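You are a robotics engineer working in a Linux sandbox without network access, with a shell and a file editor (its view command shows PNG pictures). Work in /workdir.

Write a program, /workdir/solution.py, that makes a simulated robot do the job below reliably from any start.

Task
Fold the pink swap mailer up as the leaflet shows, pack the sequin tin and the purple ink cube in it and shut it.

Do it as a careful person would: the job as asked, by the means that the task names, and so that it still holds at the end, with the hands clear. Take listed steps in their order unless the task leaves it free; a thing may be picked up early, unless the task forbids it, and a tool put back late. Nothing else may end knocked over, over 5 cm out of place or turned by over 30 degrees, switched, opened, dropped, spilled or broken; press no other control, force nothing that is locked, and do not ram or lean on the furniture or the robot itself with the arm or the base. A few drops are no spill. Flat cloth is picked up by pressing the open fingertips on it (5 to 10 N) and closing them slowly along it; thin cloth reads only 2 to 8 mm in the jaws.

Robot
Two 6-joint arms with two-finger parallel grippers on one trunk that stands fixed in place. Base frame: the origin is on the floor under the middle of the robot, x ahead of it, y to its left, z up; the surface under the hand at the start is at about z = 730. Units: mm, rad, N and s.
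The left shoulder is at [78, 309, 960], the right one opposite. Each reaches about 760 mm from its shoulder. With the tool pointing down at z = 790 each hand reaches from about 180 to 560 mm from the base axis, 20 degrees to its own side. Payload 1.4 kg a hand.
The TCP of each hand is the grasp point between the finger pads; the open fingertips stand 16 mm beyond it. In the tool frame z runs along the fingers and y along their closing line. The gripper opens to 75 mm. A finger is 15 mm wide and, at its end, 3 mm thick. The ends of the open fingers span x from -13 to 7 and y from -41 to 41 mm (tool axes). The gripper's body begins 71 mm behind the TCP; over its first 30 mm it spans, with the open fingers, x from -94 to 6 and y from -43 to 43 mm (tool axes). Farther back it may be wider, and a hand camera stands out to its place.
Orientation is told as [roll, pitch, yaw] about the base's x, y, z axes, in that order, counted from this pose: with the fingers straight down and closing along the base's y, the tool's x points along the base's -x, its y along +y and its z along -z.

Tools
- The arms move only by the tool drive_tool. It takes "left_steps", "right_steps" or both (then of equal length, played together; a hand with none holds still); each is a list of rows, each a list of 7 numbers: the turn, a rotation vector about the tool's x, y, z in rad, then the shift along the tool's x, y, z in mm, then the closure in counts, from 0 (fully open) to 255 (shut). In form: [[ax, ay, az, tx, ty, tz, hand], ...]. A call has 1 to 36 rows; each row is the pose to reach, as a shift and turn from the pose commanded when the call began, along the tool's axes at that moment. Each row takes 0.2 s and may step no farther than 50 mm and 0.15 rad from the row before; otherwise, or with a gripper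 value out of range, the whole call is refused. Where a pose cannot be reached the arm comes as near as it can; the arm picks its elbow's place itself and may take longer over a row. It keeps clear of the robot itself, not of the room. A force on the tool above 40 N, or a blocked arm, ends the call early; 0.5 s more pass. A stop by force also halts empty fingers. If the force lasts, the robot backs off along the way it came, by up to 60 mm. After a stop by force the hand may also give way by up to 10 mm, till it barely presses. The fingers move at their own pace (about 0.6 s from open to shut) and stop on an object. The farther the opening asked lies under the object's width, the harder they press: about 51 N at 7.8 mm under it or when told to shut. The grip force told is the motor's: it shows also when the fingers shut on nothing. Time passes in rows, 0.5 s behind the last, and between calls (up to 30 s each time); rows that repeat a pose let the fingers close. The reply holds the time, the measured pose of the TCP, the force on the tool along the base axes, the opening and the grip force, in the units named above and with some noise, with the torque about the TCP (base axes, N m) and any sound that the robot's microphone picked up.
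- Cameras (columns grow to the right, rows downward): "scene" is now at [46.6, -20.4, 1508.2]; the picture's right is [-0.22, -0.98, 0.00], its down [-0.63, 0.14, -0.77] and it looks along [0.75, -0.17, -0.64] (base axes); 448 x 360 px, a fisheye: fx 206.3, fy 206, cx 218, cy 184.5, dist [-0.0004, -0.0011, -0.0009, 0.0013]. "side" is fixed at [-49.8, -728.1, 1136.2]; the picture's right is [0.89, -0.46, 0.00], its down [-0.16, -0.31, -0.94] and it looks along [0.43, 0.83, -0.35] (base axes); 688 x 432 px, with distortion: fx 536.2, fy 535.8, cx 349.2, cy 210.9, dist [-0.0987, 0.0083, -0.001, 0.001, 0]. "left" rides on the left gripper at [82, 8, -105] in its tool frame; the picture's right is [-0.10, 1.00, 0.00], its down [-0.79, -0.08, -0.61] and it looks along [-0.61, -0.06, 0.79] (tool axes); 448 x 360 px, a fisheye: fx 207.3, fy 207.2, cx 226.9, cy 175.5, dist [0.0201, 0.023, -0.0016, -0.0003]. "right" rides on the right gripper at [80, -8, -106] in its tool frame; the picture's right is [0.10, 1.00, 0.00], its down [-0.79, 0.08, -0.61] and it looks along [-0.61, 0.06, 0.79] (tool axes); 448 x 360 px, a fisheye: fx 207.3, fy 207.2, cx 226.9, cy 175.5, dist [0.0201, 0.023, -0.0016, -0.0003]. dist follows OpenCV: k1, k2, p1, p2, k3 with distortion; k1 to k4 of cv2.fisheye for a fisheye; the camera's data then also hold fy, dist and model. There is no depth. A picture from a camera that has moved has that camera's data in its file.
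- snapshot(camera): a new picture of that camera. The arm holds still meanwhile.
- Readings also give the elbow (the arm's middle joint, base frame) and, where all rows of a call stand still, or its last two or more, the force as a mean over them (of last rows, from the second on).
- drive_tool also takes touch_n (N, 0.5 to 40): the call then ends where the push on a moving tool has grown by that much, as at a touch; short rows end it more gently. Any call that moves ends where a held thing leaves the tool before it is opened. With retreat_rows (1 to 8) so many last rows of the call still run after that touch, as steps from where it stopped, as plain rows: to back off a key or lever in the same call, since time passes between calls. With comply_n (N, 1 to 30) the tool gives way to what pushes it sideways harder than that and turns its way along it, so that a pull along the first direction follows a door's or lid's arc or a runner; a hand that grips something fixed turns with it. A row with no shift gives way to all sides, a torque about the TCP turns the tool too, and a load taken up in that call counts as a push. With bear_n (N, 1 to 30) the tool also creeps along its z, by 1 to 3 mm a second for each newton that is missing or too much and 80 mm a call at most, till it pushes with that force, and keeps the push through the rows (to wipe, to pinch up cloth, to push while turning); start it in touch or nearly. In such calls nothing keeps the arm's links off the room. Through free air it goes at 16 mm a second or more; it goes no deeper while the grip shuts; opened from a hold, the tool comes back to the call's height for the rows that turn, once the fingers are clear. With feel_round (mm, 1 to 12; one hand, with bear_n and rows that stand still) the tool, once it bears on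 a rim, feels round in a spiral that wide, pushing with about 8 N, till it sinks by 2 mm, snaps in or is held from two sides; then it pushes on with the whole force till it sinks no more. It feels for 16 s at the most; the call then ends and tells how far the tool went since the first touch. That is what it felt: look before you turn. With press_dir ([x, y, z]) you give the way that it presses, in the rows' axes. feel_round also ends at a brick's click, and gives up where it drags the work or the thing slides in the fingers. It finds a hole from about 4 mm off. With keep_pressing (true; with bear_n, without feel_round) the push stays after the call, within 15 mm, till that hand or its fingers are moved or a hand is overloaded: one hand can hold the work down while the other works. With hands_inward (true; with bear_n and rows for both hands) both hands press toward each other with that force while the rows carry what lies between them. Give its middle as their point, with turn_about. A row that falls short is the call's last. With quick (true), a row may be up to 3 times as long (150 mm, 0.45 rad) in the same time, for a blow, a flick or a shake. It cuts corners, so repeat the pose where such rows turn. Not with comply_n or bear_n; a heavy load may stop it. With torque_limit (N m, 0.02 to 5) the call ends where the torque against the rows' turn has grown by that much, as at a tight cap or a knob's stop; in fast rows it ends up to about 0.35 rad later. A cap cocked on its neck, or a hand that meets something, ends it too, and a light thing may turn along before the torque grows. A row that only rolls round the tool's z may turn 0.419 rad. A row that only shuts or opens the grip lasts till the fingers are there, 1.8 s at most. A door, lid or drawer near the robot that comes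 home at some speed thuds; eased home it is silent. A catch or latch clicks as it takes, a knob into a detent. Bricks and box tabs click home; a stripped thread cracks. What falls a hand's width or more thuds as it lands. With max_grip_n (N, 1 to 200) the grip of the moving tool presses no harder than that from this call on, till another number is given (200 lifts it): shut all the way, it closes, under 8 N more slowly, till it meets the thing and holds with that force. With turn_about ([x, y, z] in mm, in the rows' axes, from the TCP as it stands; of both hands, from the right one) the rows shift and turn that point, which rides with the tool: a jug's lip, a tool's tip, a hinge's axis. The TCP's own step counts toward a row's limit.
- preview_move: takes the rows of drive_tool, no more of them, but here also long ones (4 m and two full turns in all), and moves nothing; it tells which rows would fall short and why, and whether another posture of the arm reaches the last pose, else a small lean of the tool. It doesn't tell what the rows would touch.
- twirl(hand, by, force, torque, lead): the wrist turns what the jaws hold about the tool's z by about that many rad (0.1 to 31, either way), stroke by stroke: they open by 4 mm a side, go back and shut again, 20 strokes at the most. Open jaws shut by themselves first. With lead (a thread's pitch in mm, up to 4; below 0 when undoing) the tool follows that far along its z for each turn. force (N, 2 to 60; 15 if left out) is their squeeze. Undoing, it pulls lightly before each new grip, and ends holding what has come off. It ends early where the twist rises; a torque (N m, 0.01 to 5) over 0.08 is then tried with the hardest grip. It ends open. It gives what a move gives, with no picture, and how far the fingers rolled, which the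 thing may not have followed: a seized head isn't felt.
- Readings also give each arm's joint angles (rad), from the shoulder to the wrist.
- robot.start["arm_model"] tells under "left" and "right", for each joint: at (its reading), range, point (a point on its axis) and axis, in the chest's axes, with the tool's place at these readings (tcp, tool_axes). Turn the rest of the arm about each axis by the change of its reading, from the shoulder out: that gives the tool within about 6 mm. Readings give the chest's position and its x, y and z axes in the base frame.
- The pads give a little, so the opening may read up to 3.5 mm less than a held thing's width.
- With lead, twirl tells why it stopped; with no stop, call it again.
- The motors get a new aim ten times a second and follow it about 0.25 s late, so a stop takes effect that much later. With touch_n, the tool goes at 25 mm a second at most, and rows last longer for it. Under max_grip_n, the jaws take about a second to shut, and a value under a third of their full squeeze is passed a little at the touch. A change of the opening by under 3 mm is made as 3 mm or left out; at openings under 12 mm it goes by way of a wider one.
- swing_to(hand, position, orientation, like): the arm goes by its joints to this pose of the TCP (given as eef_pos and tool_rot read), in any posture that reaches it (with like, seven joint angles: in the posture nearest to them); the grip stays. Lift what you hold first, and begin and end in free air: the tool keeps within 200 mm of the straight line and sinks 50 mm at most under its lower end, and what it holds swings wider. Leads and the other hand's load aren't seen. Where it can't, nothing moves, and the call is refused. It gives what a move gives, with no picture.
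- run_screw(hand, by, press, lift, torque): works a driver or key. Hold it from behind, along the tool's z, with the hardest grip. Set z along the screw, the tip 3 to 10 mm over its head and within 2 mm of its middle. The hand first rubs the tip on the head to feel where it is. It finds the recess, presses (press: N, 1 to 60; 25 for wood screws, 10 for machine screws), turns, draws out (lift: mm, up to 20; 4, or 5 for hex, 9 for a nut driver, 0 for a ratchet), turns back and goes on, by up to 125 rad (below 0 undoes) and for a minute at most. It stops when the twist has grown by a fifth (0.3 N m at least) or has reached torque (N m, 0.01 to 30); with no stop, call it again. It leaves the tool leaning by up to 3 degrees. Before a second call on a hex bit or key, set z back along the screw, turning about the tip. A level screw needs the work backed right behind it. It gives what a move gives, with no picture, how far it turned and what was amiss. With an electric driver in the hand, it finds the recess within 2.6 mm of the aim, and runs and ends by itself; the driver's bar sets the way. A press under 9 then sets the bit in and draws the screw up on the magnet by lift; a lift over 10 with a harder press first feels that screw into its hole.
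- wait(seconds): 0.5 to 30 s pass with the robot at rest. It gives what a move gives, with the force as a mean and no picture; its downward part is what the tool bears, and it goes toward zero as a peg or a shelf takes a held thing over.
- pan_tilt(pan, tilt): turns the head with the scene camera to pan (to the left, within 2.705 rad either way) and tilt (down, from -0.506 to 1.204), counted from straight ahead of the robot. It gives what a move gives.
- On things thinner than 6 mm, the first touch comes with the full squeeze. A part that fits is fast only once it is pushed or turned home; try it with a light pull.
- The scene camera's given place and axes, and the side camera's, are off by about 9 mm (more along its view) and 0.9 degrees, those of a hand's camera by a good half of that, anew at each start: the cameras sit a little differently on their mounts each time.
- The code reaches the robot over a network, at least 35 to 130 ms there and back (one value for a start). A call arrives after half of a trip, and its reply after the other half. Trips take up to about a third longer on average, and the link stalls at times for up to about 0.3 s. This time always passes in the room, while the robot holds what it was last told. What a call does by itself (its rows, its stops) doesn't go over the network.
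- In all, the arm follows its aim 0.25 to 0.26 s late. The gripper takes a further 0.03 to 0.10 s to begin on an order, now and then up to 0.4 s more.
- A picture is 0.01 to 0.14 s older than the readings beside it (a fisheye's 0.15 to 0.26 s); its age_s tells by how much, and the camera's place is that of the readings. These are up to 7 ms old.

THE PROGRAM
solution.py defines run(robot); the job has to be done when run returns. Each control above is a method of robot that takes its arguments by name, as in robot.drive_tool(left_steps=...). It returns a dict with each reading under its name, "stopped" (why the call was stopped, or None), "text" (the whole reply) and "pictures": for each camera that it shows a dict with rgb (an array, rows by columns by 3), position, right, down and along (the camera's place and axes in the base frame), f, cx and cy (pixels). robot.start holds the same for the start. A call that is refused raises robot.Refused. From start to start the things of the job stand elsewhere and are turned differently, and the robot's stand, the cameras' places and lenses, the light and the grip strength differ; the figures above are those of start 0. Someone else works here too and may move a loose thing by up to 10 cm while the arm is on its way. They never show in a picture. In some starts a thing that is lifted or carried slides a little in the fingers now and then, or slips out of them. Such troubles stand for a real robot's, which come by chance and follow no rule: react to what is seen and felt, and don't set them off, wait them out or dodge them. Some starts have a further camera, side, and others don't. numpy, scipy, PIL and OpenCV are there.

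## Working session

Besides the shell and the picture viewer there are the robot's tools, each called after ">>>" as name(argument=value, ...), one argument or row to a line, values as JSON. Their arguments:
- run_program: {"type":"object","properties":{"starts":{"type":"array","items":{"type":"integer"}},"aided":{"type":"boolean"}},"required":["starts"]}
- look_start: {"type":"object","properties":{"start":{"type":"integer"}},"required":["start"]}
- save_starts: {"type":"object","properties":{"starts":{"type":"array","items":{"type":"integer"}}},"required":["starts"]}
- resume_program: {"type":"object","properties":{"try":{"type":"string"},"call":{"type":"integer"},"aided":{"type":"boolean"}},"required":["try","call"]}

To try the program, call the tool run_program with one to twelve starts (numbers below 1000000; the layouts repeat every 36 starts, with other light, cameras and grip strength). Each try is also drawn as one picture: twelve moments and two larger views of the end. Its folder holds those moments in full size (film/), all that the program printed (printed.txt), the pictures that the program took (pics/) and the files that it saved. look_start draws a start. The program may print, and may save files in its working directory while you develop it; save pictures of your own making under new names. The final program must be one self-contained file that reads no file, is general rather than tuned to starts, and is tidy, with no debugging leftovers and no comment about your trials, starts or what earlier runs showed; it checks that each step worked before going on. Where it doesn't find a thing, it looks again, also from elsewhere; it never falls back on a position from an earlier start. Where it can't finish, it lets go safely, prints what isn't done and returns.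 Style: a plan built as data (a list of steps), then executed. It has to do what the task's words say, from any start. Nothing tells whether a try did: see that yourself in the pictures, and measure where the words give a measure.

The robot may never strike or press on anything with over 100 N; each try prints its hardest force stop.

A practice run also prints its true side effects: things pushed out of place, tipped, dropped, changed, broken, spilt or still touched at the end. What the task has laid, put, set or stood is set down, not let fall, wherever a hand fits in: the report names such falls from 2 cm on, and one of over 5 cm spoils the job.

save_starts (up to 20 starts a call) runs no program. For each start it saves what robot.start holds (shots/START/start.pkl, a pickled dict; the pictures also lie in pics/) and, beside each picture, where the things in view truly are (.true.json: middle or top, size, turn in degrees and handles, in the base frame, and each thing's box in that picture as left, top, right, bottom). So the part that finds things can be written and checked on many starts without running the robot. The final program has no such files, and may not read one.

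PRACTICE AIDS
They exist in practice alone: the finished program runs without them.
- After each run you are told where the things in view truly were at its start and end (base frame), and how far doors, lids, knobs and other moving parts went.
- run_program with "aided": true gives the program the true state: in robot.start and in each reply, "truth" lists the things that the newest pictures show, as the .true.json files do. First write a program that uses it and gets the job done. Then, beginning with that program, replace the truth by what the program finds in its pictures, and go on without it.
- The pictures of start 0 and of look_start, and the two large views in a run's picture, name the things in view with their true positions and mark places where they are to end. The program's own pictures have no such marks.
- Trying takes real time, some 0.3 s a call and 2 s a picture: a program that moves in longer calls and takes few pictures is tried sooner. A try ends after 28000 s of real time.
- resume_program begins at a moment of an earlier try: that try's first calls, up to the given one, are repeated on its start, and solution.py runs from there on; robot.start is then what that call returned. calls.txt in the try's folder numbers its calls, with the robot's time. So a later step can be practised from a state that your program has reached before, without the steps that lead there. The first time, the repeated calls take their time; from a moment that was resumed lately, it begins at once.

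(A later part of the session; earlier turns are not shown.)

```bash
cd /workdir; cp dev/main.py solution.py; cut -c1-170 runs/114_start5457/log.txt | head -70
```

```text
463 STEP 24 pack the ink cube
466 look check:1816 lrs [0.91] [441.  -6. -96.] d [-3.9  4.9 -0. ]  L=-11 T=71 LW=96 RW=88/84 
467 see likely:1212 ink cube l 0.79[441.   7.  84.] 0.15[518.  -9.  72.] true ([444.0, 10.0, 741.0], 0)
468 see likely:1212 ink cube r 0.72[441.  18.  84.] 0.23[498. -21.   0.] true ([444.0, 10.0, 741.0], 0)
469 see likely:1212 ink cube s 0.74[439.  16.  84.] 0.12[461. -69.  12.] true ([444.0, 10.0, 741.0], 0)
470 see likely:1212 ink cube l 0.79[441.   7.  84.] 0.14[492. -54.  72.] true ([444.0, 10.0, 741.0], 0)
471 see likely:1212 ink cube r 0.71[441.  18.  84.] 0.23[497. -23.  84.] true ([444.0, 10.0, 741.0], 0)
472 see likely:1212 ink cube s 0.74[439.  17.  84.] 0.11[424. -68.  36.] true ([444.0, 10.0, 741.0], 0)
475 see find:1236 ink cube l 0.72[453.  16.   0.] 0.14[484. -36.  78.] true ([444.0, 10.0, 741.0], 0)
478 see find:1236 ink cube l 0.63[461.  13.  78.] 0.12[486. -52.   0.] true ([444.0, 10.0, 741.0], 0)
481 see likely:1212 ink cube l 0.78[438.  12.  84.] 0.13[489. -42.  42.] true ([444.0, 10.0, 741.0], 0)
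484 see find:1236 ink cube l 0.69[457.  16.   0.] 0.12[483. -44.  78.] true ([444.0, 10.0, 741.0], 0)
488 see likely:1212 ink cube r 0.79[438.  17.  84.] 0.21[417.  98.  84.] true ([444.0, 10.0, 741.0], 0)
492 see find:1236 ink cube l 0.67[456.  14.  84.] 0.12[483. -31.  12.] true ([444.0, 10.0, 741.0], 0)
496 see likely:1212 ink cube l 0.78[438.  14.  84.] 0.14[486. -43.   0.] true ([444.0, 10.0, 741.0], 0)
499 see find:1236 ink cube l 0.70[453.  14.  78.] 0.12[484.  59.  24.] true ([444.0, 10.0, 741.0], 0)
503 see likely:1212 ink cube r 0.77[438.  17.  84.] 0.20[489.  93.  72.] true ([444.0, 10.0, 741.0], 0)
507 see find:1236 ink cube l 0.67[456.  14.   0.] 0.11[481. -53.  60.] true ([444.0, 10.0, 741.0], 0)
508 PRINT pack the ink cube: the ink cube is not found within reach
509 move let_go:1041 l lag [1.3 0.8 1.4] F [ 0.1  0.2 -1.2] g 74.7
510 move let_go:1041 r lag [-1.4  3.1  1.9] F [-0.5 -0.6 -1.9] g 74.9
516 look carry_out:1859 lrs [0.91] [440.  -6. -96.] d [-4.6  5.2 -0. ]  L=-11 T=70 LW=95 RW=87/84 
519 look check:1816 lrs [0.91] [441.  -6. -96.] d [-4.5  5.3 -0. ]  L=-11 T=70 LW=95 RW=87/84 
522 look check:1816 lrs [0.92] [441.  -6. -96.] d [-4.4  5.3  0. ]  L=-11 T=71 LW=96 RW=88/84 
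522 STEP 25 bend the lid forward
525 look bring_to_station:1467 lrs [0.91] [441.  -6. -96.] d [-4.1  5.2 -0. ]  L=-11 T=70 LW=95 RW=88/84 
528 look bring_to_station:1472 l [0.92] [443.  -5. -96.] d [-2.5  5.7  0.3]  L=-10/-11 T=70/70 LW=95/95 RW=87 
530 move bring_to_station:1475 l lag [ 0.3 -2.  -4.7] F [-0.5 -0.1  0.5] g 39.5
532 move bring_to_station:1478 l lag [-3.3 -0.5 -4. ] F [0.2 0.  0.9] g 1.1
535 look bring_to_station:1480 lr [0.88] [444.  -1. -97.] d [-4.5  9.5  0.3] tilt1 L=-9/-11 T=69 LW=94/95 RW=88 
537 move bend_lid:1704 r lag [-3.2 -8.1 -5.5] F [-1.1  6.1  1.9] g 74.9 l lag [-1.6 -1.  -4.7] F [-1.3 -1.8  3.8] g 1.1
539 move bend_lid:1706 r lag [ 0.8  1.1 -5.3] F [ 0.5 -1.6  0. ] g 74.9 l lag [-1.   0.2 -3.8] F [-0.2 -0.3  1.8] g 1.1
540 move let_go:1036 l lag [-1.1 -0.3 -4.2] F [-0.3  0.4 -0.3] g 1.1
542 move let_go:1041 l lag [0.8 1.6 1.3] F [ 0.8 -1.7  0.1] g 23.2
548 look bend_lid:1708 lrs [0.94] [444.   0. -97.] d [-3.2  6.4 -0.1]  L=2 T=72 LW=96 RW=87/84 
548 STEP 26 shut the lid
551 move close_wings:1719 l lag [-0.3 -0.  -6.6] F [-0.2  0.5  0. ] g 0.0 r lag [-0.7  3.5 -4.5] F [ 0.7 -0.   0. ] g 0.0
552 move close_wings:1720 l lag [ 0.  -0.1 -3.9] F [ 0.4 -1.1 -0.3] g 0.0 r lag [-0.6  1.5 -2.1] F [-0.8  0.  -0.8] g 0.0
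555 look close_wings:1721 lr [0.91] [446.   0. -98.] d [-3.2  6.3 -0.1]  L=3 T=70 LW=95/95 RW=97/97 
558 move lower_lid:1735 l lag [ 0.8 -1.2 -2.3] F [ 0.1 -1.3 -0.5] g 0.0 r lag [-0.3 -2.3 -6.8] F [-0.4  3.9  1.1] g 75.0
560 move lower_lid:1741 r lag [-0.4  2.1 -3.9] F [-0.1  0.4  0.7] g 75.0 l lag [ 0.1 -0.8 -1.2] F [-0.2  0.1 -0.1] g 0.0
561 move lower_lid:1742 l lag [1.2 1.8 0.6] F [ 0.8 -0.1 -0.9] g 0.0
564 look lower_lid:1743 lr [0.89] [427.   5. -94.] d [-1.4  7.3  0.5]  L=36/37 T=71/69 LW=93/95 RW=94/97 
565 move tuck_in:1759 l lag [ 0.9  0.  -3.4] F [-1.6 -0.7 -0.7] g 0.0 r lag [ 0.6 -0.2 -5.8] F [ 1.1 -1.9  0.2] g 75.0
566 move tuck_in:1760 l lag [ 0.2 -0.3 -4.8] F [-0.4 -2.5  1. ] g 0.0 r lag [-0.9  2.2 -1.8] F [1.4 1.3 0. ] g 75.0
569 move tuck_in:1763 l lag [4.  3.7 5. ] F [-0.9 -1.6  0.1] g 0.0 r lag [ 1.   3.3 -4. ] F [0.2 0.7 3.8] g 75.0
572 move tuck_in:1766 l lag [-0.7 -1.3 -1.7] F [ 1.2  0.5 -1.8] g 0.0 r lag [-1.2  3.   0.2] F [-0.3 -0.   1.2] g 75.0
573 move tuck_in:1768 r lag [-2.7  4.   0.6] F [-0.4  1.7  1.7] g 75.0
575 move tuck_in:1770 r lag [ 1.1  0.7 -5.7] F [0.4 0.  0.2] g 75.0
576 move let_go:1041 r lag [-1.   0.1 -1.5] F [-1.   0.9 -1.2] g 75.0
582 look shut:1785 lrs [0.96] [425.   5. -96.] d [-2.7  6.2  0.5]  L=91 T=85 LW=93 RW=94 
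582 END sim 1193 real 277 cpu 21 pics 44
```

```bash
cd /workdir; cat > solution.py <<'E'
import sys,glob; sys.path.insert(0,'/workdir/dev'); import harness,main
def run(robot):
    sd=main.set_down; main.OVER_WALL=48
    def set_down(job,ways):
        main.OVER_WALL=84; sd(job,ways)
    main.set_down=set_down
    harness.run(robot,resume=('113_start5457',463))
E
```

```text
(no output)
```

>>> resume_program(
  try="113_start5457",
  call=463,
  aided=true,
)

```text
start 5457: the program ran to its end; ended at 1108 s after 103 calls; force stops 0; side effects: none; picture: runs/115_start5457/film.png
truly, at the start (base frame, mm): pink swap mailer middle [360.0, -2.0, 731.0], turned -112.0 degrees; sequin tin middle [254.0, -206.0, 739.0], turned 147.0 degrees; pink swap mailer inside top [363.0, -3.0, 732.0], turned -112.0 degrees; purple ink cube middle [270.0, 240.0, 739.0], turned -63.0 degrees; pink swap mailer left front ear middle [329.0, 119.0, 731.0], turned to -0.0 degrees (shut 90.0, open 0.0); pink swap mailer left outer wall middle [399.0, 96.0, 731.0], turned to -0.0 degrees (shut 90.0, open 0.0); pink swap mailer left wall top middle [409.0, 120.0, 731.0], turned to -0.0 degrees (shut 90.0, open 0.0); pink swap mailer left inner wall middle [419.0, 144.0, 731.0], turned to -0.0 degrees (shut 90.0, open 0.0); pink swap mailer front wall middle [290.0, 26.0, 731.0], turned to 0.0 degrees (shut 90.0, open 0.0); pink swap mailer right front ear middle [254.0, -67.0, 731.0], turned to -0.0 degrees (shut 90.0, open 0.0); pink swap mailer right wall top middle [310.0, -123.0, 731.0], turned to -0.0 degrees (shut 90.0, open 0.0); pink swap mailer right inner wall middle [301.0, -147.0, 731.0], turned to -0.0 degrees (shut 90.0, open 0.0); pink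 swap mailer right outer wall middle [320.0, -99.0, 731.0], turned to -0.0 degrees (shut 90.0, open 0.0); pink swap mailer left back ear middle [465.0, 64.0, 731.0], turned to 0.0 degrees (shut 90.0, open 0.0); pink swap mailer right back ear middle [390.0, -122.0, 731.0], turned to 0.0 degrees (shut 90.0, open 0.0); pink swap mailer back wall middle [429.0, -30.0, 731.0], turned to -0.0 degrees (shut 90.0, open 0.0)
truly, at the end (base frame, mm): pink swap mailer middle [428.0, 5.0, 731.0], turned -94.0 degrees; sequin tin middle [422.0, -14.0, 741.0], turned 78.0 degrees; pink swap mailer inside top [432.0, 5.0, 732.0], turned -94.0 degrees; purple ink cube middle [427.0, 34.0, 741.0], turned -7.0 degrees; purple pennant middle [352.0, 510.0, 738.0], turned -90.0 degrees; teal pennant middle [282.0, 535.0, 738.0], turned -90.0 degrees; letter r sticker middle [422.0, 535.0, 738.0], turned -90.0 degrees; yellow pennant middle [352.0, 585.0, 738.0], turned -90.0 degrees; beige release board middle [387.0, 582.0, 732.0], turned -90.0 degrees; letter t sticker middle [492.0, 510.0, 738.0], turned -90.0 degrees; pink pennant middle [282.0, 635.0, 738.0], turned -90.0 degrees; letter c sticker middle [422.0, 635.0, 738.0], turned -90.0 degrees; letter u sticker middle [492.0, 585.0, 738.0], turned -90.0 degrees; pink swap mailer left wall top middle [434.0, 84.0, 779.0], turned to 88.2 degrees (shut 90.0, open 0.0); pink swap mailer left front ear middle [405.0, 86.0, 754.0], turned to 89.4 degrees (shut 90.0, open 0.0); pink swap mailer left outer wall middle [434.0, 86.0, 755.0], turned to 89.4 degrees (shut 90.0, open 0.0)
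truly, parts that move: pink swap mailer left front ear turns from 90 (shut) to 0 (open) degrees: -0 at the start, -0 to 152.8 on the way, 89.4 at the end; pink swap mailer left outer wall turns from 90 (shut) to 0 (open) degrees: -0 at the start, -0 to 90.5 on the way, 89.4 at the end; pink swap mailer left wall top turns from 90 (shut) to 0 (open) degrees: -0 at the start, -0.5 to 103 on the way, 88.2 at the end; pink swap mailer left inner wall turns from 90 (shut) to 0 (open) degrees: -0 at the start, -0.4 to 107.7 on the way, 90.9 at the end; pink swap mailer front wall turns from 90 (shut) to 0 (open) degrees: 0 at the start, 0 to 91.1 on the way, 89 at the end; pink swap mailer right front ear turns from 90 (shut) to 0 (open) degrees: -0 at the start, -0 to 154.4 on the way, 89.4 at the end; pink swap mailer right wall top turns from 90 (shut) to 0 (open) degrees: -0 at the start, -0 to 103.2 on the way, 88.5 at the end; pink swap mailer right inner wall turns from 90 (shut) to 0 (open) degrees: -0 at the start, -0 to 108.2 on the way, 90.7 at the end
482 pack the ink cube: it did not come out as it should
```

```bash
cd /workdir; cp dev/main.py solution.py; cut -c1-150 runs/115_start5457/log.txt | grep -v " move " | head -70
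```

```text
463 STEP 24 pack the ink cube
466 see find:1236 ink cube l 0.86[348. 321.   6.] 0.00[353. 402.   0.] true ([353.0, 319.0, 739.0], 0)
473 look pack:1683 ls [0.92] [442.   2. -96.] d [-4.2  4.9  0.6]  L=-13/-13 T=75/74 LW=98/96 RW=92 
482 look check:1816 lrs [0.18, 0.83, 0.82] [461. -88. -87.] d [-3.1  3.3 -0.4]  L=-13 T=76 LW=95 RW=93 
482 PRINT pack the ink cube: it did not come out as it should
483 see likely:1212 ink cube l 0.68[438.  27.   6.] 0.17[526. -96.  84.] true ([441.0, 25.0, 739.0], 0)
484 see likely:1212 ink cube r 0.27[436.  39.  78.] 0.17[454.  -8.   0.] true ([441.0, 25.0, 739.0], 0)
485 see likely:1212 ink cube s 0.78[437.  28.   0.] 0.12[ 497. -154.   42.] true ([441.0, 25.0, 739.0], 0)
486 see likely:1212 ink cube l 0.68[438.  26.   6.] 0.13[ 524. -101.    0.] true ([441.0, 25.0, 739.0], 0)
487 see likely:1212 ink cube r 0.25[436.  39.  78.] 0.15[454.  -4.   6.] true ([441.0, 25.0, 739.0], 0)
488 see likely:1212 ink cube s 0.78[437.  28.  84.] 0.10[ 454. -151.    6.] true ([441.0, 25.0, 739.0], 0)
488 TIGHT find:1235 l card start 361 min 3 end 3
491 see find:1236 ink cube l 0.86[437.  28.  84.] 0.13[413. -77.  12.] true ([441.0, 25.0, 739.0], 0)
491 TIGHT take:1249 l card start 3 min 2 end 19
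498 look pack:1683 ls [0.84] [463. -88. -89.] d [-3.1  3.7 -1.3]  L=-15/-16 T=76/74 LW=94/96 RW=93 
507 look check:1816 lrs [0.82] [465. -93. -88.] d [-3.4  4.5  0. ]  L=-16 T=76 LW=95 RW=90 
507 STEP 25 bend the lid forward
510 look bring_to_station:1467 lrs [0.86] [465. -93. -88.] d [-3.2  4.3 -0.1]  L=-15 T=75 LW=95 RW=91 
513 look bring_to_station:1472 l [0.93] [466. -92. -88.] d [-1.6  5.1  0.1]  L=-15/-16 T=76/74 LW=96/96 RW=90 
520 look bring_to_station:1480 lr [0.88] [445.  -1. -97.] d [-2.3  5.7 -0.5] tilt1 L=-15/-16 T=75 LW=96/96 RW=93 
533 look bend_lid:1708 lrs [0.93] [441.   5. -98.] d [-2.5  3.6  0.3]  L=2 T=76 LW=98 RW=92/90 
533 STEP 26 shut the lid
540 look close_wings:1721 lr [0.9] [445.   5. -99.] d [-1.2  3.6  0. ]  L=2 T=73 LW=97/96 RW=95/95 
550 look lower_lid:1743 lrs [0.68, 0.19, 0.33, 0.82, 0.78, 0.08, 0.09, 0.81, 0.82] [427.   8. -94.] d [0.3 4.2 0.1]  L=41/41 T=69/73 LW=95/96 RW=94/95
566 look shut:1785 lrs [0.97] [427.   9. -94.] d [-1.3  3.8  0.1]  L=92 T=85 LW=95 RW=94 
566 END sim 1107 real 264 cpu 27 pics 35
```

```bash
cd /workdir; cmp solution.py dev/sol_112.py && echo same; python3 -c "print([6012+36*k+L for k,L in enumerate((21,12,4,15,26,11,3,6,9,24,34,8))])"
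```

```text
same
[6033, 6060, 6088, 6135, 6182, 6203, 6231, 6270, 6309, 6360, 6406, 6416]
```

>>> run_program(
  starts=[6033,6060,6088,6135,6182,6203,6231,6270,6309,6360,6406,6416],
)

```text
start 6033: the program ran to its end; ended at 1003 s after 527 calls; force stops 0; side effects: none; picture: runs/116_start6033/film.png
truly, at the start (base frame, mm): pink swap mailer middle [360.0, -2.0, 731.0], turned -112.0 degrees; sequin tin middle [254.0, -206.0, 739.0], turned 147.0 degrees; pink swap mailer inside top [363.0, -3.0, 732.0], turned -112.0 degrees; purple ink cube middle [271.0, 240.0, 739.0], turned -63.0 degrees; pink swap mailer left front ear middle [329.0, 119.0, 731.0], turned to -0.0 degrees (shut 90.0, open 0.0); pink swap mailer left outer wall middle [399.0, 96.0, 731.0], turned to -0.0 degrees (shut 90.0, open 0.0); pink swap mailer front wall middle [290.0, 26.0, 731.0], turned to 0.0 degrees (shut 90.0, open 0.0); pink swap mailer left wall top middle [409.0, 120.0, 731.0], turned to -0.0 degrees (shut 90.0, open 0.0); pink swap mailer left inner wall middle [419.0, 144.0, 731.0], turned to -0.0 degrees (shut 90.0, open 0.0); pink swap mailer right inner wall middle [301.0, -147.0, 731.0], turned to -0.0 degrees (shut 90.0, open 0.0); pink swap mailer right wall top middle [310.0, -123.0, 731.0], turned to -0.0 degrees (shut 90.0, open 0.0); pink swap mailer right outer wall middle [320.0, -99.0, 731.0], turned to -0.0 degrees (shut 90.0, open 0.0); pink swap mailer left back ear middle [465.0, 64.0, 731.0], turned to 0.0 degrees (shut 90.0, open 0.0); pink swap mailer right back ear middle [390.0, -122.0, 731.0], turned to 0.0 degrees (shut 90.0, open 0.0); pink swap mailer right front ear middle [254.0, -67.0, 731.0], turned to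 -0.0 degrees (shut 90.0, open 0.0); pink swap mailer back wall middle [429.0, -30.0, 731.0], turned to -0.0 degrees (shut 90.0, open 0.0)
truly, at the end (base frame, mm): pink swap mailer middle [429.0, 6.0, 731.0], turned -94.0 degrees; sequin tin middle [423.0, -21.0, 741.0], turned 68.0 degrees; pink swap mailer inside top [433.0, 6.0, 732.0], turned -94.0 degrees; purple ink cube middle [430.0, 29.0, 741.0], turned 174.0 degrees; purple pennant middle [352.0, 510.0, 738.0], turned -90.0 degrees; teal pennant middle [282.0, 535.0, 738.0], turned -90.0 degrees; letter r sticker middle [422.0, 535.0, 738.0], turned -90.0 degrees; yellow pennant middle [352.0, 585.0, 738.0], turned -90.0 degrees; beige release board middle [387.0, 582.0, 732.0], turned -90.0 degrees; letter t sticker middle [492.0, 510.0, 738.0], turned -90.0 degrees; pink pennant middle [282.0, 635.0, 738.0], turned -90.0 degrees; letter c sticker middle [422.0, 635.0, 738.0], turned -90.0 degrees; letter u sticker middle [492.0, 585.0, 738.0], turned -90.0 degrees; pink swap mailer left wall top middle [434.0, 85.0, 779.0], turned to 88.7 degrees (shut 90.0, open 0.0); pink swap mailer left front ear middle [405.0, 87.0, 754.0], turned to 89.4 degrees (shut 90.0, open 0.0); pink swap mailer left outer wall middle [434.0, 87.0, 755.0], turned to 89.4 degrees (shut 90.0, open 0.0)
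truly, parts that move: pink swap mailer left front ear turns from 90 (shut) to 0 (open) degrees: -0 at the start, -0 to 155.5 on the way, 89.4 at the end; pink swap mailer left outer wall turns from 90 (shut) to 0 (open) degrees: -0 at the start, -0 to 90.5 on the way, 89.4 at the end; pink swap mailer front wall turns from 90 (shut) to 0 (open) degrees: 0 at the start, 0 to 91.2 on the way, 89.1 at the end; pink swap mailer left wall top turns from 90 (shut) to 0 (open) degrees: -0 at the start, -1.2 to 102.1 on the way, 88.7 at the end; pink swap mailer left inner wall turns from 90 (shut) to 0 (open) degrees: -0 at the start, -1.1 to 106.5 on the way, 90.4 at the end; pink swap mailer right inner wall turns from 90 (shut) to 0 (open) degrees: -0 at the start, -0 to 108.5 on the way, 90.2 at the end; pink swap mailer right wall top turns from 90 (shut) to 0 (open) degrees: -0 at the start, -0 to 103.3 on the way, 88.9 at the end; pink swap mailer right outer wall turns from 90 (shut) to 0 (open) degrees: -0 at the start, -0 to 90.5 on the way, 89.4 at the end
The mailer is folded, packed and shut.

start 6060: the program ran to its end; ended at 1014 s after 524 calls; force stops 0; side effects: none; picture: runs/116_start6060/film.png
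truly, at the start (base frame, mm): pink swap mailer middle [358.0, 24.0, 731.0], turned 166.0 degrees; sequin tin middle [263.0, -312.0, 739.0], turned -10.0 degrees; pink swap mailer inside top [357.0, 20.0, 732.0], turned 166.0 degrees; purple ink cube middle [332.0, 199.0, 739.0], turned 107.0 degrees; pink swap mailer lid middle [322.0, -120.0, 731.0], turned to -0.0 degrees (shut 90.0, open 0.0); pink swap mailer tuck flap middle [305.0, -189.0, 731.0], turned to -0.0 degrees (shut 90.0, open 0.0); pink swap mailer back wall middle [340.0, -49.0, 731.0], turned to -0.0 degrees (shut 90.0, open 0.0); pink swap mailer right lid wing middle [234.0, -101.0, 731.0], turned to 0.0 degrees (shut 90.0, open 0.0); pink swap mailer left lid wing middle [409.0, -144.0, 731.0], turned to 0.0 degrees (shut 90.0, open 0.0); pink swap mailer right back ear middle [243.0, -23.0, 731.0], turned to 0.0 degrees (shut 90.0, open 0.0); pink swap mailer left back ear middle [437.0, -71.0, 731.0], turned to 0.0 degrees (shut 90.0, open 0.0); pink swap mailer right front ear middle [278.0, 120.0, 731.0], turned to -0.0 degrees (shut 90.0, open 0.0); pink swap mailer right outer wall middle [256.0, 49.0, 731.0], turned to -0.0 degrees (shut 90.0, open 0.0); pink swap mailer right wall top middle [230.0, 56.0, 731.0], turned to -0.0 degrees (shut 90.0, open 0.0); pink swap mailer right inner wall middle [205.0, 62.0, 731.0], turned to -0.0 degrees (shut 90.0, open 0.0); pink swap mailer front wall middle [375.0, 97.0, 731.0], turned to 0.0 degrees (shut 90.0, open 0.0)
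truly, at the end (base frame, mm): pink swap mailer middle [460.0, 7.0, 731.0], turned -100.0 degrees; sequin tin middle [452.0, -18.0, 741.0], turned 54.0 degrees; pink swap mailer inside top [464.0, 6.0, 732.0], turned -100.0 degrees; purple ink cube middle [458.0, 31.0, 741.0], turned 169.0 degrees; purple pennant middle [352.0, 460.0, 738.0], turned -90.0 degrees; teal pennant middle [282.0, 485.0, 738.0], turned -90.0 degrees; letter r sticker middle [422.0, 485.0, 738.0], turned -90.0 degrees; yellow pennant middle [352.0, 535.0, 738.0], turned -90.0 degrees; beige release board middle [387.0, 532.0, 732.0], turned -90.0 degrees; pink pennant middle [282.0, 585.0, 738.0], turned -90.0 degrees; letter t sticker middle [492.0, 460.0, 738.0], turned -90.0 degrees; letter c sticker middle [422.0, 585.0, 738.0], turned -90.0 degrees; letter u sticker middle [492.0, 535.0, 738.0], turned -90.0 degrees; pink swap mailer left front ear middle [445.0, 89.0, 754.0], turned to 89.4 degrees (shut 90.0, open 0.0); pink swap mailer left wall top middle [474.0, 84.0, 779.0], turned to 88.1 degrees (shut 90.0, open 0.0); pink swap mailer right wall top middle [445.0, -71.0, 779.0], turned to 88.2 degrees (shut 90.0, open 0.0)
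truly, parts that move: pink swap mailer lid turns from 90 (shut) to 0 (open) degrees: -0 at the start, -36.6 to 91 on the way, 91 at the end; pink swap mailer tuck flap turns from 90 (shut) to 0 (open) degrees: -0 at the start, -10.8 to 121.2 on the way, 88.5 at the end; pink swap mailer back wall turns from 90 (shut) to 0 (open) degrees: -0 at the start, -0.1 to 157.5 on the way, 91.4 at the end; pink swap mailer right lid wing turns from 90 (shut) to 0 (open) degrees: 0 at the start, 0 to 164.1 on the way, 96.1 at the end; pink swap mailer left lid wing turns from 90 (shut) to 0 (open) degrees: 0 at the start, 0 to 167.1 on the way, 97.8 at the end; pink swap mailer right back ear turns from 90 (shut) to 0 (open) degrees: 0 at the start, -57.2 to 146.9 on the way, 89.4 at the end; pink swap mailer left back ear turns from 90 (shut) to 0 (open) degrees: 0 at the start, -60.3 to 147 on the way, 89.4 at the end; pink swap mailer right front ear turns from 90 (shut) to 0 (open) degrees: -0 at the start, -0 to 154.5 on the way, 89.4 at the end
The mailer is folded, packed and shut.

start 6088: the program ran to its end; ended at 1022 s after 536 calls; force stops 0; side effects: none; picture: runs/116_start6088/film.png
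truly, at the start (base frame, mm): pink swap mailer middle [432.0, -82.0, 731.0], turned -164.0 degrees; sequin tin middle [594.0, -280.0, 739.0], turned 173.0 degrees; pink swap mailer inside top [433.0, -86.0, 732.0], turned -164.0 degrees; purple ink cube middle [531.0, 227.0, 739.0], turned 149.0 degrees; teal pennant middle [382.0, 435.0, 738.0], turned -90.0 degrees; pink pennant middle [382.0, 535.0, 738.0], turned -90.0 degrees; purple pennant middle [452.0, 410.0, 738.0], turned -90.0 degrees; yellow pennant middle [452.0, 485.0, 738.0], turned -90.0 degrees; beige release board middle [487.0, 482.0, 732.0], turned -90.0 degrees; letter r sticker middle [522.0, 435.0, 738.0], turned -90.0 degrees; letter c sticker middle [522.0, 535.0, 738.0], turned -90.0 degrees; pink swap mailer right lid wing middle [387.0, -251.0, 731.0], turned to 0.0 degrees (shut 90.0, open 0.0); pink swap mailer tuck flap middle [492.0, -293.0, 731.0], turned to -0.0 degrees (shut 90.0, open 0.0); letter u sticker middle [592.0, 485.0, 738.0], turned -90.0 degrees; letter t sticker middle [592.0, 410.0, 738.0], turned -90.0 degrees; pink swap mailer lid middle [473.0, -225.0, 731.0], turned to -0.0 degrees (shut 90.0, open 0.0)
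truly, at the end (base frame, mm): pink swap mailer middle [445.0, 8.0, 731.0], turned -99.0 degrees; sequin tin middle [430.0, -16.0, 741.0], turned 159.0 degrees; pink swap mailer inside top [449.0, 7.0, 732.0], turned -99.0 degrees; purple ink cube middle [445.0, 32.0, 741.0], turned 171.0 degrees; teal pennant middle [382.0, 435.0, 738.0], turned -90.0 degrees; purple pennant middle [452.0, 410.0, 738.0], turned -90.0 degrees; pink pennant middle [382.0, 535.0, 738.0], turned -90.0 degrees; yellow pennant middle [452.0, 485.0, 738.0], turned -90.0 degrees; beige release board middle [487.0, 482.0, 732.0], turned -90.0 degrees; letter r sticker middle [522.0, 435.0, 738.0], turned -90.0 degrees; letter c sticker middle [522.0, 535.0, 738.0], turned -90.0 degrees; letter t sticker middle [592.0, 410.0, 738.0], turned -90.0 degrees; letter u sticker middle [592.0, 485.0, 738.0], turned -90.0 degrees; pink swap mailer left front ear middle [429.0, 90.0, 754.0], turned to 89.4 degrees (shut 90.0, open 0.0); pink swap mailer left wall top middle [458.0, 86.0, 779.0], turned to 88.6 degrees (shut 90.0, open 0.0); pink swap mailer right wall top middle [433.0, -70.0, 779.0], turned to 88.5 degrees (shut 90.0, open 0.0)
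truly, parts that move: pink swap mailer right lid wing turns from 90 (shut) to 0 (open) degrees: 0 at the start, 0 to 161.3 on the way, 94.3 at the end; pink swap mailer tuck flap turns from 90 (shut) to 0 (open) degrees: -0 at the start, -10.2 to 123.1 on the way, 88.6 at the end; pink swap mailer lid turns from 90 (shut) to 0 (open) degrees: -0 at the start, -39.3 to 90.9 on the way, 90.9 at the end; pink swap mailer right back ear turns from 90 (shut) to 0 (open) degrees: 0 at the start, -56.9 to 145.8 on the way, 89.4 at the end; pink swap mailer right inner wall turns from 90 (shut) to 0 (open) degrees: -0 at the start, -0 to 106.7 on the way, 90.6 at the end; pink swap mailer right wall top turns from 90 (shut) to 0 (open) degrees: -0 at the start, -0 to 103.3 on the way, 88.5 at the end; pink swap mailer right outer wall turns from 90 (shut) to 0 (open) degrees: -0 at the start, -0 to 90.5 on the way, 89.4 at the end; pink swap mailer right front ear turns from 90 (shut) to 0 (open) degrees: -0 at the start, -0 to 155.4 on the way, 89.4 at the end
The mailer is folded, packed and shut.

start 6135: the program ran to its end; ended at 935 s after 505 calls; force stops 0; side effects: none; picture: runs/116_start6135/film.png
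truly, at the start (base frame, mm): pink swap mailer middle [472.0, -73.0, 731.0], turned -46.0 degrees; sequin tin middle [572.0, -296.0, 739.0], turned -13.0 degrees; pink swap mailer inside top [474.0, -71.0, 732.0], turned -46.0 degrees; purple ink cube middle [463.0, 195.0, 739.0], turned 49.0 degrees; pink swap mailer left inner wall middle [362.0, 39.0, 731.0], turned to -0.0 degrees (shut 90.0, open 0.0); pink swap mailer left wall top middle [380.0, 21.0, 731.0], turned to -0.0 degrees (shut 90.0, open 0.0); pink swap mailer left front ear middle [349.0, -53.0, 731.0], turned to -0.0 degrees (shut 90.0, open 0.0); pink swap mailer left outer wall middle [398.0, 2.0, 731.0], turned to -0.0 degrees (shut 90.0, open 0.0); pink swap mailer left back ear middle [454.0, 50.0, 731.0], turned to 0.0 degrees (shut 90.0, open 0.0); pink swap mailer front wall middle [418.0, -126.0, 731.0], turned to 0.0 degrees (shut 90.0, open 0.0); pink swap mailer left lid wing middle [517.0, 96.0, 731.0], turned to 0.0 degrees (shut 90.0, open 0.0); pink swap mailer back wall middle [525.0, -21.0, 731.0], turned to -0.0 degrees (shut 90.0, open 0.0); pink swap mailer lid middle [578.0, 30.0, 731.0], turned to -0.0 degrees (shut 90.0, open 0.0); pink swap mailer right front ear middle [489.0, -197.0, 731.0], turned to -0.0 degrees (shut 90.0, open 0.0); pink swap mailer right outer wall middle [545.0, -149.0, 731.0], turned to -0.0 degrees (shut 90.0, open 0.0); pink swap mailer right back ear middle [594.0, -94.0, 731.0], turned to 0.0 degrees (shut 90.0, open 0.0)
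truly, at the end (base frame, mm): pink swap mailer middle [436.0, 7.0, 731.0], turned -102.0 degrees; sequin tin middle [424.0, -18.0, 741.0], turned -27.0 degrees; pink swap mailer inside top [440.0, 6.0, 732.0], turned -102.0 degrees; purple ink cube middle [436.0, 30.0, 741.0], turned 78.0 degrees; teal pennant middle [332.0, 435.0, 738.0], turned -90.0 degrees; purple pennant middle [402.0, 410.0, 738.0], turned -90.0 degrees; yellow pennant middle [402.0, 485.0, 738.0], turned -90.0 degrees; pink pennant middle [332.0, 535.0, 738.0], turned -90.0 degrees; beige release board middle [437.0, 482.0, 732.0], turned -90.0 degrees; letter r sticker middle [472.0, 435.0, 738.0], turned -90.0 degrees; letter c sticker middle [472.0, 535.0, 738.0], turned -90.0 degrees; letter t sticker middle [542.0, 410.0, 738.0], turned -90.0 degrees; letter u sticker middle [542.0, 485.0, 738.0], turned -90.0 degrees; pink swap mailer left front ear middle [424.0, 90.0, 754.0], turned to 89.4 degrees (shut 90.0, open 0.0); pink swap mailer left wall top middle [453.0, 84.0, 779.0], turned to 88.0 degrees (shut 90.0, open 0.0); pink swap mailer right wall top middle [419.0, -70.0, 779.0], turned to 90.2 degrees (shut 90.0, open 0.0)
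truly, parts that move: pink swap mailer left inner wall turns from 90 (shut) to 0 (open) degrees: -0 at the start, -0.7 to 106.9 on the way, 91.1 at the end; pink swap mailer left wall top turns from 90 (shut) to 0 (open) degrees: -0 at the start, -0.8 to 102.6 on the way, 88 at the end; pink swap mailer left front ear turns from 90 (shut) to 0 (open) degrees: -0 at the start, -0 to 155.1 on the way, 89.4 at the end; pink swap mailer left outer wall turns from 90 (shut) to 0 (open) degrees: -0 at the start, -0 to 90.5 on the way, 89.4 at the end; pink swap mailer left back ear turns from 90 (shut) to 0 (open) degrees: 0 at the start, -62.3 to 146.1 on the way, 89.4 at the end; pink swap mailer front wall turns from 90 (shut) to 0 (open) degrees: 0 at the start, 0 to 91.3 on the way, 89.1 at the end; pink swap mailer left lid wing turns from 90 (shut) to 0 (open) degrees: 0 at the start, 0 to 162.3 on the way, 94.9 at the end; pink swap mailer back wall turns from 90 (shut) to 0 (open) degrees: -0 at the start, -0 to 158.1 on the way, 91.4 at the end
The mailer is folded, packed and shut.

start 6182: the program ran to its end; ended at 955 s after 513 calls; force stops 0; side effects: none; picture: runs/116_start6182/film.png
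truly, at the start (base frame, mm): pink swap mailer middle [462.0, -137.0, 731.0], turned -116.0 degrees; sequin tin middle [380.0, -430.0, 739.0], turned 127.0 degrees; pink swap mailer inside top [465.0, -139.0, 732.0], turned -116.0 degrees; purple ink cube middle [427.0, 117.0, 739.0], turned 5.0 degrees; pink swap mailer right inner wall middle [393.0, -279.0, 731.0], turned to -0.0 degrees (shut 90.0, open 0.0); pink swap mailer right wall top middle [404.0, -255.0, 731.0], turned to -0.0 degrees (shut 90.0, open 0.0); pink swap mailer right outer wall middle [416.0, -232.0, 731.0], turned to -0.0 degrees (shut 90.0, open 0.0); pink swap mailer front wall middle [395.0, -105.0, 731.0], turned to 0.0 degrees (shut 90.0, open 0.0); pink swap mailer left front ear middle [439.0, -15.0, 731.0], turned to -0.0 degrees (shut 90.0, open 0.0); pink swap mailer right back ear middle [484.0, -260.0, 731.0], turned to 0.0 degrees (shut 90.0, open 0.0); pink swap mailer right front ear middle [352.0, -195.0, 731.0], turned to -0.0 degrees (shut 90.0, open 0.0); pink swap mailer right lid wing middle [558.0, -284.0, 731.0], turned to 0.0 degrees (shut 90.0, open 0.0); pink swap mailer left outer wall middle [507.0, -43.0, 731.0], turned to -0.0 degrees (shut 90.0, open 0.0); pink swap mailer left wall top middle [519.0, -19.0, 731.0], turned to -0.0 degrees (shut 90.0, open 0.0); pink swap mailer left inner wall middle [530.0, 4.0, 731.0], turned to -0.0 degrees (shut 90.0, open 0.0); pink swap mailer back wall middle [529.0, -170.0, 731.0], turned to -0.0 degrees (shut 90.0, open 0.0)
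truly, at the end (base frame, mm): pink swap mailer middle [416.0, 8.0, 731.0], turned -91.0 degrees; sequin tin middle [409.0, -21.0, 741.0], turned 143.0 degrees; pink swap mailer inside top [420.0, 8.0, 732.0], turned -91.0 degrees; purple ink cube middle [414.0, 32.0, 741.0], turned 0.0 degrees; teal pennant middle [332.0, 435.0, 738.0], turned -90.0 degrees; purple pennant middle [402.0, 410.0, 738.0], turned -90.0 degrees; pink pennant middle [332.0, 535.0, 738.0], turned -90.0 degrees; yellow pennant middle [402.0, 485.0, 738.0], turned -90.0 degrees; beige release board middle [437.0, 482.0, 732.0], turned -90.0 degrees; letter r sticker middle [472.0, 435.0, 738.0], turned -90.0 degrees; letter c sticker middle [472.0, 535.0, 738.0], turned -90.0 degrees; letter t sticker middle [542.0, 410.0, 738.0], turned -90.0 degrees; letter u sticker middle [542.0, 485.0, 738.0], turned -90.0 degrees; pink swap mailer left wall top middle [417.0, 87.0, 779.0], turned to 88.3 degrees (shut 90.0, open 0.0); pink swap mailer left front ear middle [387.0, 87.0, 754.0], turned to 89.4 degrees (shut 90.0, open 0.0); pink swap mailer right wall top middle [415.0, -71.0, 779.0], turned to 88.3 degrees (shut 90.0, open 0.0)
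truly, parts that move: pink swap mailer right inner wall turns from 90 (shut) to 0 (open) degrees: -0 at the start, -0 to 108.4 on the way, 90.8 at the end; pink swap mailer right wall top turns from 90 (shut) to 0 (open) degrees: -0 at the start, -0 to 102.9 on the way, 88.3 at the end; pink swap mailer right outer wall turns from 90 (shut) to 0 (open) degrees: -0 at the start, -0 to 90.5 on the way, 89.4 at the end; pink swap mailer front wall turns from 90 (shut) to 0 (open) degrees: 0 at the start, 0 to 90.7 on the way, 89 at the end; pink swap mailer left front ear turns from 90 (shut) to 0 (open) degrees: -0 at the start, -0 to 157.6 on the way, 89.4 at the end; pink swap mailer right back ear turns from 90 (shut) to 0 (open) degrees: 0 at the start, -57.3 to 147.5 on the way, 89.4 at the end; pink swap mailer right front ear turns from 90 (shut) to 0 (open) degrees: -0 at the start, -0 to 156.6 on the way, 89.4 at the end; pink swap mailer right lid wing turns from 90 (shut) to 0 (open) degrees: 0 at the start, 0 to 163.7 on the way, 95.8 at the end
The mailer is folded, packed and shut.

start 6203: the program ran to its end; ended at 615 s after 337 calls; force stops 0; side effects: none; picture: runs/116_start6203/film.png
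truly, at the start (base frame, mm): pink swap mailer middle [296.0, -14.0, 731.0], turned -94.0 degrees; sequin tin middle [311.0, -447.0, 739.0], turned -111.0 degrees; pink swap mailer inside top [300.0, -15.0, 732.0], turned -94.0 degrees; purple ink cube middle [434.0, 153.0, 739.0], turned -171.0 degrees; pink swap mailer right inner wall middle [285.0, -171.0, 731.0], turned to -0.0 degrees (shut 90.0, open 0.0); pink swap mailer right wall top middle [287.0, -145.0, 731.0], turned to -0.0 degrees (shut 90.0, open 0.0); teal pennant middle [282.0, 485.0, 738.0], turned -90.0 degrees; pink swap mailer right back ear middle [362.0, -119.0, 731.0], turned to 0.0 degrees (shut 90.0, open 0.0); pink swap mailer right outer wall middle [289.0, -119.0, 731.0], turned to -0.0 degrees (shut 90.0, open 0.0); purple pennant middle [352.0, 460.0, 738.0], turned -90.0 degrees; pink swap mailer right lid wing middle [440.0, -115.0, 731.0], turned to 0.0 degrees (shut 90.0, open 0.0); yellow pennant middle [352.0, 535.0, 738.0], turned -90.0 degrees; pink swap mailer right front ear middle [216.0, -109.0, 731.0], turned to -0.0 degrees (shut 90.0, open 0.0); letter r sticker middle [422.0, 485.0, 738.0], turned -90.0 degrees; beige release board middle [387.0, 532.0, 732.0], turned -90.0 degrees; pink pennant middle [282.0, 585.0, 738.0], turned -90.0 degrees
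truly, at the end (base frame, mm): pink swap mailer middle [440.0, 10.0, 731.0], turned -86.0 degrees; sequin tin middle [311.0, -447.0, 739.0], turned -111.0 degrees; pink swap mailer inside top [444.0, 11.0, 732.0], turned -86.0 degrees; purple ink cube middle [523.0, 322.0, 739.0], turned -178.0 degrees; purple pennant middle [352.0, 460.0, 738.0], turned -90.0 degrees; letter r sticker middle [422.0, 485.0, 738.0], turned -90.0 degrees; beige release board middle [387.0, 532.0, 732.0], turned -90.0 degrees; letter t sticker middle [492.0, 460.0, 738.0], turned -90.0 degrees; letter c sticker middle [422.0, 585.0, 738.0], turned -90.0 degrees; letter u sticker middle [492.0, 535.0, 738.0], turned -90.0 degrees; pink swap mailer right inner wall middle [451.0, -146.0, 732.0], turned to -0.0 degrees (shut 90.0, open 0.0); pink swap mailer left inner wall middle [433.0, 113.0, 795.0], turned to 1.3 degrees (shut 90.0, open 0.0); pink swap mailer left wall top middle [433.0, 120.0, 771.0], turned to 53.9 degrees (shut 90.0, open 0.0); pink swap mailer right wall top middle [450.0, -121.0, 731.0], turned to 0.4 degrees (shut 90.0, open 0.0); pink swap mailer right front ear middle [399.0, -73.0, 762.0], turned to 84.6 degrees (shut 90.0, open 0.0); pink swap mailer left lid wing middle [491.0, 104.0, 831.0], turned to 0.1 degrees (shut 90.0, open 0.0)
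truly, parts that move: pink swap mailer right inner wall turns from 90 (shut) to 0 (open) degrees: -0 at the start, -0 to -0 on the way, -0 at the end; pink swap mailer right wall top turns from 90 (shut) to 0 (open) degrees: -0 at the start, -0 to 0.4 on the way, 0.4 at the end; pink swap mailer right back ear turns from 90 (shut) to 0 (open) degrees: 0 at the start, -58.3 to 146.7 on the way, 81.4 at the end; pink swap mailer right outer wall turns from 90 (shut) to 0 (open) degrees: -0 at the start, -0 to 2 on the way, 0.3 at the end; pink swap mailer right lid wing turns from 90 (shut) to 0 (open) degrees: 0 at the start, 0 to 0.1 on the way, 0.1 at the end; pink swap mailer right front ear turns from 90 (shut) to 0 (open) degrees: -0 at the start, -0 to 156.5 on the way, 84.6 at the end; pink swap mailer left inner wall turns from 90 (shut) to 0 (open) degrees: -0 at the start, -0.7 to 10.7 on the way, 1.3 at the end; pink swap mailer back wall turns from 90 (shut) to 0 (open) degrees: -0 at the start, -0 to 157.9 on the way, 87.4 at the end
roll the left side wall over and lock it: stopped in row 5 (left hand): the held thing left the tool; the commanded pose is now the measured one
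roll the left side wall over and lock it: it did not come out as it should
roll the left side wall over and lock it: it did not come out as it should
Not done: roll the left side wall over and lock it; roll the right side wall over and lock it; fold the right wing; fold the left wing; fold the tuck flap; make room in front of the mailer; pack the sequin tin; pack the ink cube; bend the lid forward; shut the lid

start 6231: the program ran to its end; ended at 994 s after 521 calls; force stops 0; side effects: none; picture: runs/116_start6231/film.png
truly, at the start (base frame, mm): pink swap mailer middle [379.0, 140.0, 731.0], turned 154.0 degrees; sequin tin middle [322.0, -252.0, 739.0], turned 106.0 degrees; pink swap mailer inside top [377.0, 137.0, 732.0], turned 154.0 degrees; purple ink cube middle [318.0, 309.0, 739.0], turned -180.0 degrees; pink swap mailer tuck flap middle [284.0, -57.0, 731.0], turned to -0.0 degrees (shut 90.0, open 0.0); pink swap mailer lid middle [315.0, 6.0, 731.0], turned to -0.0 degrees (shut 90.0, open 0.0); pink swap mailer right lid wing middle [233.0, 44.0, 731.0], turned to 0.0 degrees (shut 90.0, open 0.0); pink swap mailer left lid wing middle [395.0, -34.0, 731.0], turned to 0.0 degrees (shut 90.0, open 0.0); pink swap mailer back wall middle [347.0, 73.0, 731.0], turned to -0.0 degrees (shut 90.0, open 0.0); pink swap mailer right back ear middle [257.0, 118.0, 731.0], turned to 0.0 degrees (shut 90.0, open 0.0); pink swap mailer right front ear middle [321.0, 250.0, 731.0], turned to -0.0 degrees (shut 90.0, open 0.0); pink swap mailer left back ear middle [438.0, 31.0, 731.0], turned to 0.0 degrees (shut 90.0, open 0.0); pink swap mailer right wall top middle [261.0, 197.0, 731.0], turned to -0.0 degrees (shut 90.0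, open 0.0); pink swap mailer right inner wall middle [238.0, 209.0, 731.0], turned to -0.0 degrees (shut 90.0, open 0.0); pink swap mailer right outer wall middle [285.0, 186.0, 731.0], turned to -0.0 degrees (shut 90.0, open 0.0); pink swap mailer front wall middle [412.0, 208.0, 731.0], turned to 0.0 degrees (shut 90.0, open 0.0)
truly, at the end (base frame, mm): pink swap mailer middle [416.0, 8.0, 731.0], turned -93.0 degrees; sequin tin middle [408.0, -16.0, 741.0], turned 60.0 degrees; pink swap mailer inside top [420.0, 8.0, 732.0], turned -93.0 degrees; purple ink cube middle [411.0, 33.0, 741.0], turned 176.0 degrees; teal pennant middle [332.0, 535.0, 738.0], turned -90.0 degrees; purple pennant middle [402.0, 510.0, 738.0], turned -90.0 degrees; yellow pennant middle [402.0, 585.0, 738.0], turned -90.0 degrees; letter r sticker middle [472.0, 535.0, 738.0], turned -90.0 degrees; beige release board middle [437.0, 582.0, 732.0], turned -90.0 degrees; pink pennant middle [332.0, 635.0, 738.0], turned -90.0 degrees; letter t sticker middle [542.0, 510.0, 738.0], turned -90.0 degrees; letter c sticker middle [472.0, 635.0, 738.0], turned -90.0 degrees; letter u sticker middle [542.0, 585.0, 738.0], turned -90.0 degrees; pink swap mailer left wall top middle [420.0, 87.0, 779.0], turned to 88.8 degrees (shut 90.0, open 0.0); pink swap mailer left front ear middle [391.0, 88.0, 754.0], turned to 89.4 degrees (shut 90.0, open 0.0); pink swap mailer left outer wall middle [421.0, 89.0, 755.0], turned to 89.4 degrees (shut 90.0, open 0.0)
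truly, parts that move: pink swap mailer tuck flap turns from 90 (shut) to 0 (open) degrees: -0 at the start, -9.7 to 121.7 on the way, 88.6 at the end; pink swap mailer lid turns from 90 (shut) to 0 (open) degrees: -0 at the start, -36 to 90.9 on the way, 90.9 at the end; pink swap mailer right lid wing turns from 90 (shut) to 0 (open) degrees: 0 at the start, 0 to 170.7 on the way, 99.8 at the end; pink swap mailer left lid wing turns from 90 (shut) to 0 (open) degrees: 0 at the start, 0 to 165.2 on the way, 96.7 at the end; pink swap mailer back wall turns from 90 (shut) to 0 (open) degrees: -0 at the start, -0.1 to 158.5 on the way, 91.4 at the end; pink swap mailer right back ear turns from 90 (shut) to 0 (open) degrees: 0 at the start, -59.2 to 146.7 on the way, 89.4 at the end; pink swap mailer right front ear turns from 90 (shut) to 0 (open) degrees: -0 at the start, -0 to 154.5 on the way, 89.4 at the end; pink swap mailer left back ear turns from 90 (shut) to 0 (open) degrees: 0 at the start, -63.9 to 147.5 on the way, 89.4 at the end
The mailer is folded, packed and shut.

start 6270: the program ran to its end; ended at 982 s after 508 calls; force stops 0; side effects: none; picture: runs/116_start6270/film.png
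truly, at the start (base frame, mm): pink swap mailer middle [353.0, 10.0, 731.0], turned -96.0 degrees; sequin tin middle [315.0, -257.0, 739.0], turned -69.0 degrees; pink swap mailer inside top [356.0, 9.0, 732.0], turned -96.0 degrees; purple ink cube middle [566.0, 202.0, 739.0], turned -54.0 degrees; teal pennant middle [332.0, 535.0, 738.0], turned -90.0 degrees; purple pennant middle [402.0, 510.0, 738.0], turned -90.0 degrees; yellow pennant middle [402.0, 585.0, 738.0], turned -90.0 degrees; pink pennant middle [332.0, 635.0, 738.0], turned -90.0 degrees; pink swap mailer right inner wall middle [337.0, -146.0, 731.0], turned to -0.0 degrees (shut 90.0, open 0.0); pink swap mailer right wall top middle [340.0, -121.0, 731.0], turned to -0.0 degrees (shut 90.0, open 0.0); pink swap mailer right outer wall middle [342.0, -95.0, 731.0], turned to -0.0 degrees (shut 90.0, open 0.0); beige release board middle [437.0, 582.0, 732.0], turned -90.0 degrees; pink swap mailer right front ear middle [270.0, -83.0, 731.0], turned to -0.0 degrees (shut 90.0, open 0.0); letter r sticker middle [472.0, 535.0, 738.0], turned -90.0 degrees; pink swap mailer right back ear middle [416.0, -97.0, 731.0], turned to 0.0 degrees (shut 90.0, open 0.0); letter c sticker middle [472.0, 635.0, 738.0], turned -90.0 degrees
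truly, at the end (base frame, mm): pink swap mailer middle [429.0, 11.0, 731.0], turned -90.0 degrees; sequin tin middle [419.0, -16.0, 741.0], turned -101.0 degrees; pink swap mailer inside top [433.0, 11.0, 732.0], turned -90.0 degrees; purple ink cube middle [440.0, 34.0, 741.0], turned 1.0 degrees; teal pennant middle [332.0, 535.0, 738.0], turned -90.0 degrees; purple pennant middle [402.0, 510.0, 738.0], turned -90.0 degrees; yellow pennant middle [402.0, 585.0, 738.0], turned -90.0 degrees; letter r sticker middle [472.0, 535.0, 738.0], turned -90.0 degrees; beige release board middle [437.0, 582.0, 732.0], turned -90.0 degrees; pink pennant middle [332.0, 635.0, 738.0], turned -90.0 degrees; letter t sticker middle [542.0, 510.0, 738.0], turned -90.0 degrees; letter c sticker middle [472.0, 635.0, 738.0], turned -90.0 degrees; letter u sticker middle [542.0, 585.0, 738.0], turned -90.0 degrees; pink swap mailer left wall top middle [429.0, 90.0, 779.0], turned to 89.1 degrees (shut 90.0, open 0.0); pink swap mailer left front ear middle [400.0, 90.0, 754.0], turned to 89.4 degrees (shut 90.0, open 0.0); pink swap mailer left outer wall middle [429.0, 92.0, 755.0], turned to 89.4 degrees (shut 90.0, open 0.0)
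truly, parts that move: pink swap mailer right inner wall turns from 90 (shut) to 0 (open) degrees: -0 at the start, -0 to 102.9 on the way, 90.2 at the end; pink swap mailer right wall top turns from 90 (shut) to 0 (open) degrees: -0 at the start, -0 to 103.3 on the way, 89 at the end; pink swap mailer right outer wall turns from 90 (shut) to 0 (open) degrees: -0 at the start, -0 to 90.5 on the way, 89.4 at the end; pink swap mailer right front ear turns from 90 (shut) to 0 (open) degrees: -0 at the start, -0 to 154.5 on the way, 89.4 at the end; pink swap mailer right back ear turns from 90 (shut) to 0 (open) degrees: 0 at the start, -57.3 to 147.8 on the way, 89.4 at the end; pink swap mailer front wall turns from 90 (shut) to 0 (open) degrees: 0 at the start, 0 to 90.9 on the way, 89.1 at the end; pink swap mailer back wall turns from 90 (shut) to 0 (open) degrees: -0 at the start, -0.1 to 157.5 on the way, 91.4 at the end; pink swap mailer right lid wing turns from 90 (shut) to 0 (open) degrees: 0 at the start, 0 to 164.9 on the way, 96.7 at the end
The mailer is folded, packed and shut.

start 6309: the program ran to its end; ended at 958 s after 516 calls; force stops 0; side effects: none; picture: runs/116_start6309/film.png
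truly, at the start (base frame, mm): pink swap mailer middle [413.0, -225.0, 731.0], turned 50.0 degrees; sequin tin middle [302.0, -431.0, 739.0], turned 18.0 degrees; pink swap mailer inside top [410.0, -222.0, 732.0], turned 50.0 degrees; purple ink cube middle [421.0, 53.0, 739.0], turned 38.0 degrees; pink swap mailer left inner wall middle [312.0, -345.0, 731.0], turned to -0.0 degrees (shut 90.0, open 0.0); pink swap mailer left wall top middle [329.0, -326.0, 731.0], turned to -0.0 degrees (shut 90.0, open 0.0); pink swap mailer left back ear middle [292.0, -255.0, 731.0], turned to 0.0 degrees (shut 90.0, open 0.0); pink swap mailer left outer wall middle [346.0, -305.0, 731.0], turned to -0.0 degrees (shut 90.0, open 0.0); purple pennant middle [352.0, 410.0, 738.0], turned -90.0 degrees; teal pennant middle [282.0, 435.0, 738.0], turned -90.0 degrees; pink swap mailer left lid wing middle [239.0, -197.0, 731.0], turned to 0.0 degrees (shut 90.0, open 0.0); pink swap mailer left front ear middle [405.0, -349.0, 731.0], turned to -0.0 degrees (shut 90.0, open 0.0); letter r sticker middle [422.0, 435.0, 738.0], turned -90.0 degrees; yellow pennant middle [352.0, 485.0, 738.0], turned -90.0 degrees; beige release board middle [387.0, 482.0, 732.0], turned -90.0 degrees; pink swap mailer back wall middle [355.0, -177.0, 731.0], turned to -0.0 degrees (shut 90.0, open 0.0)
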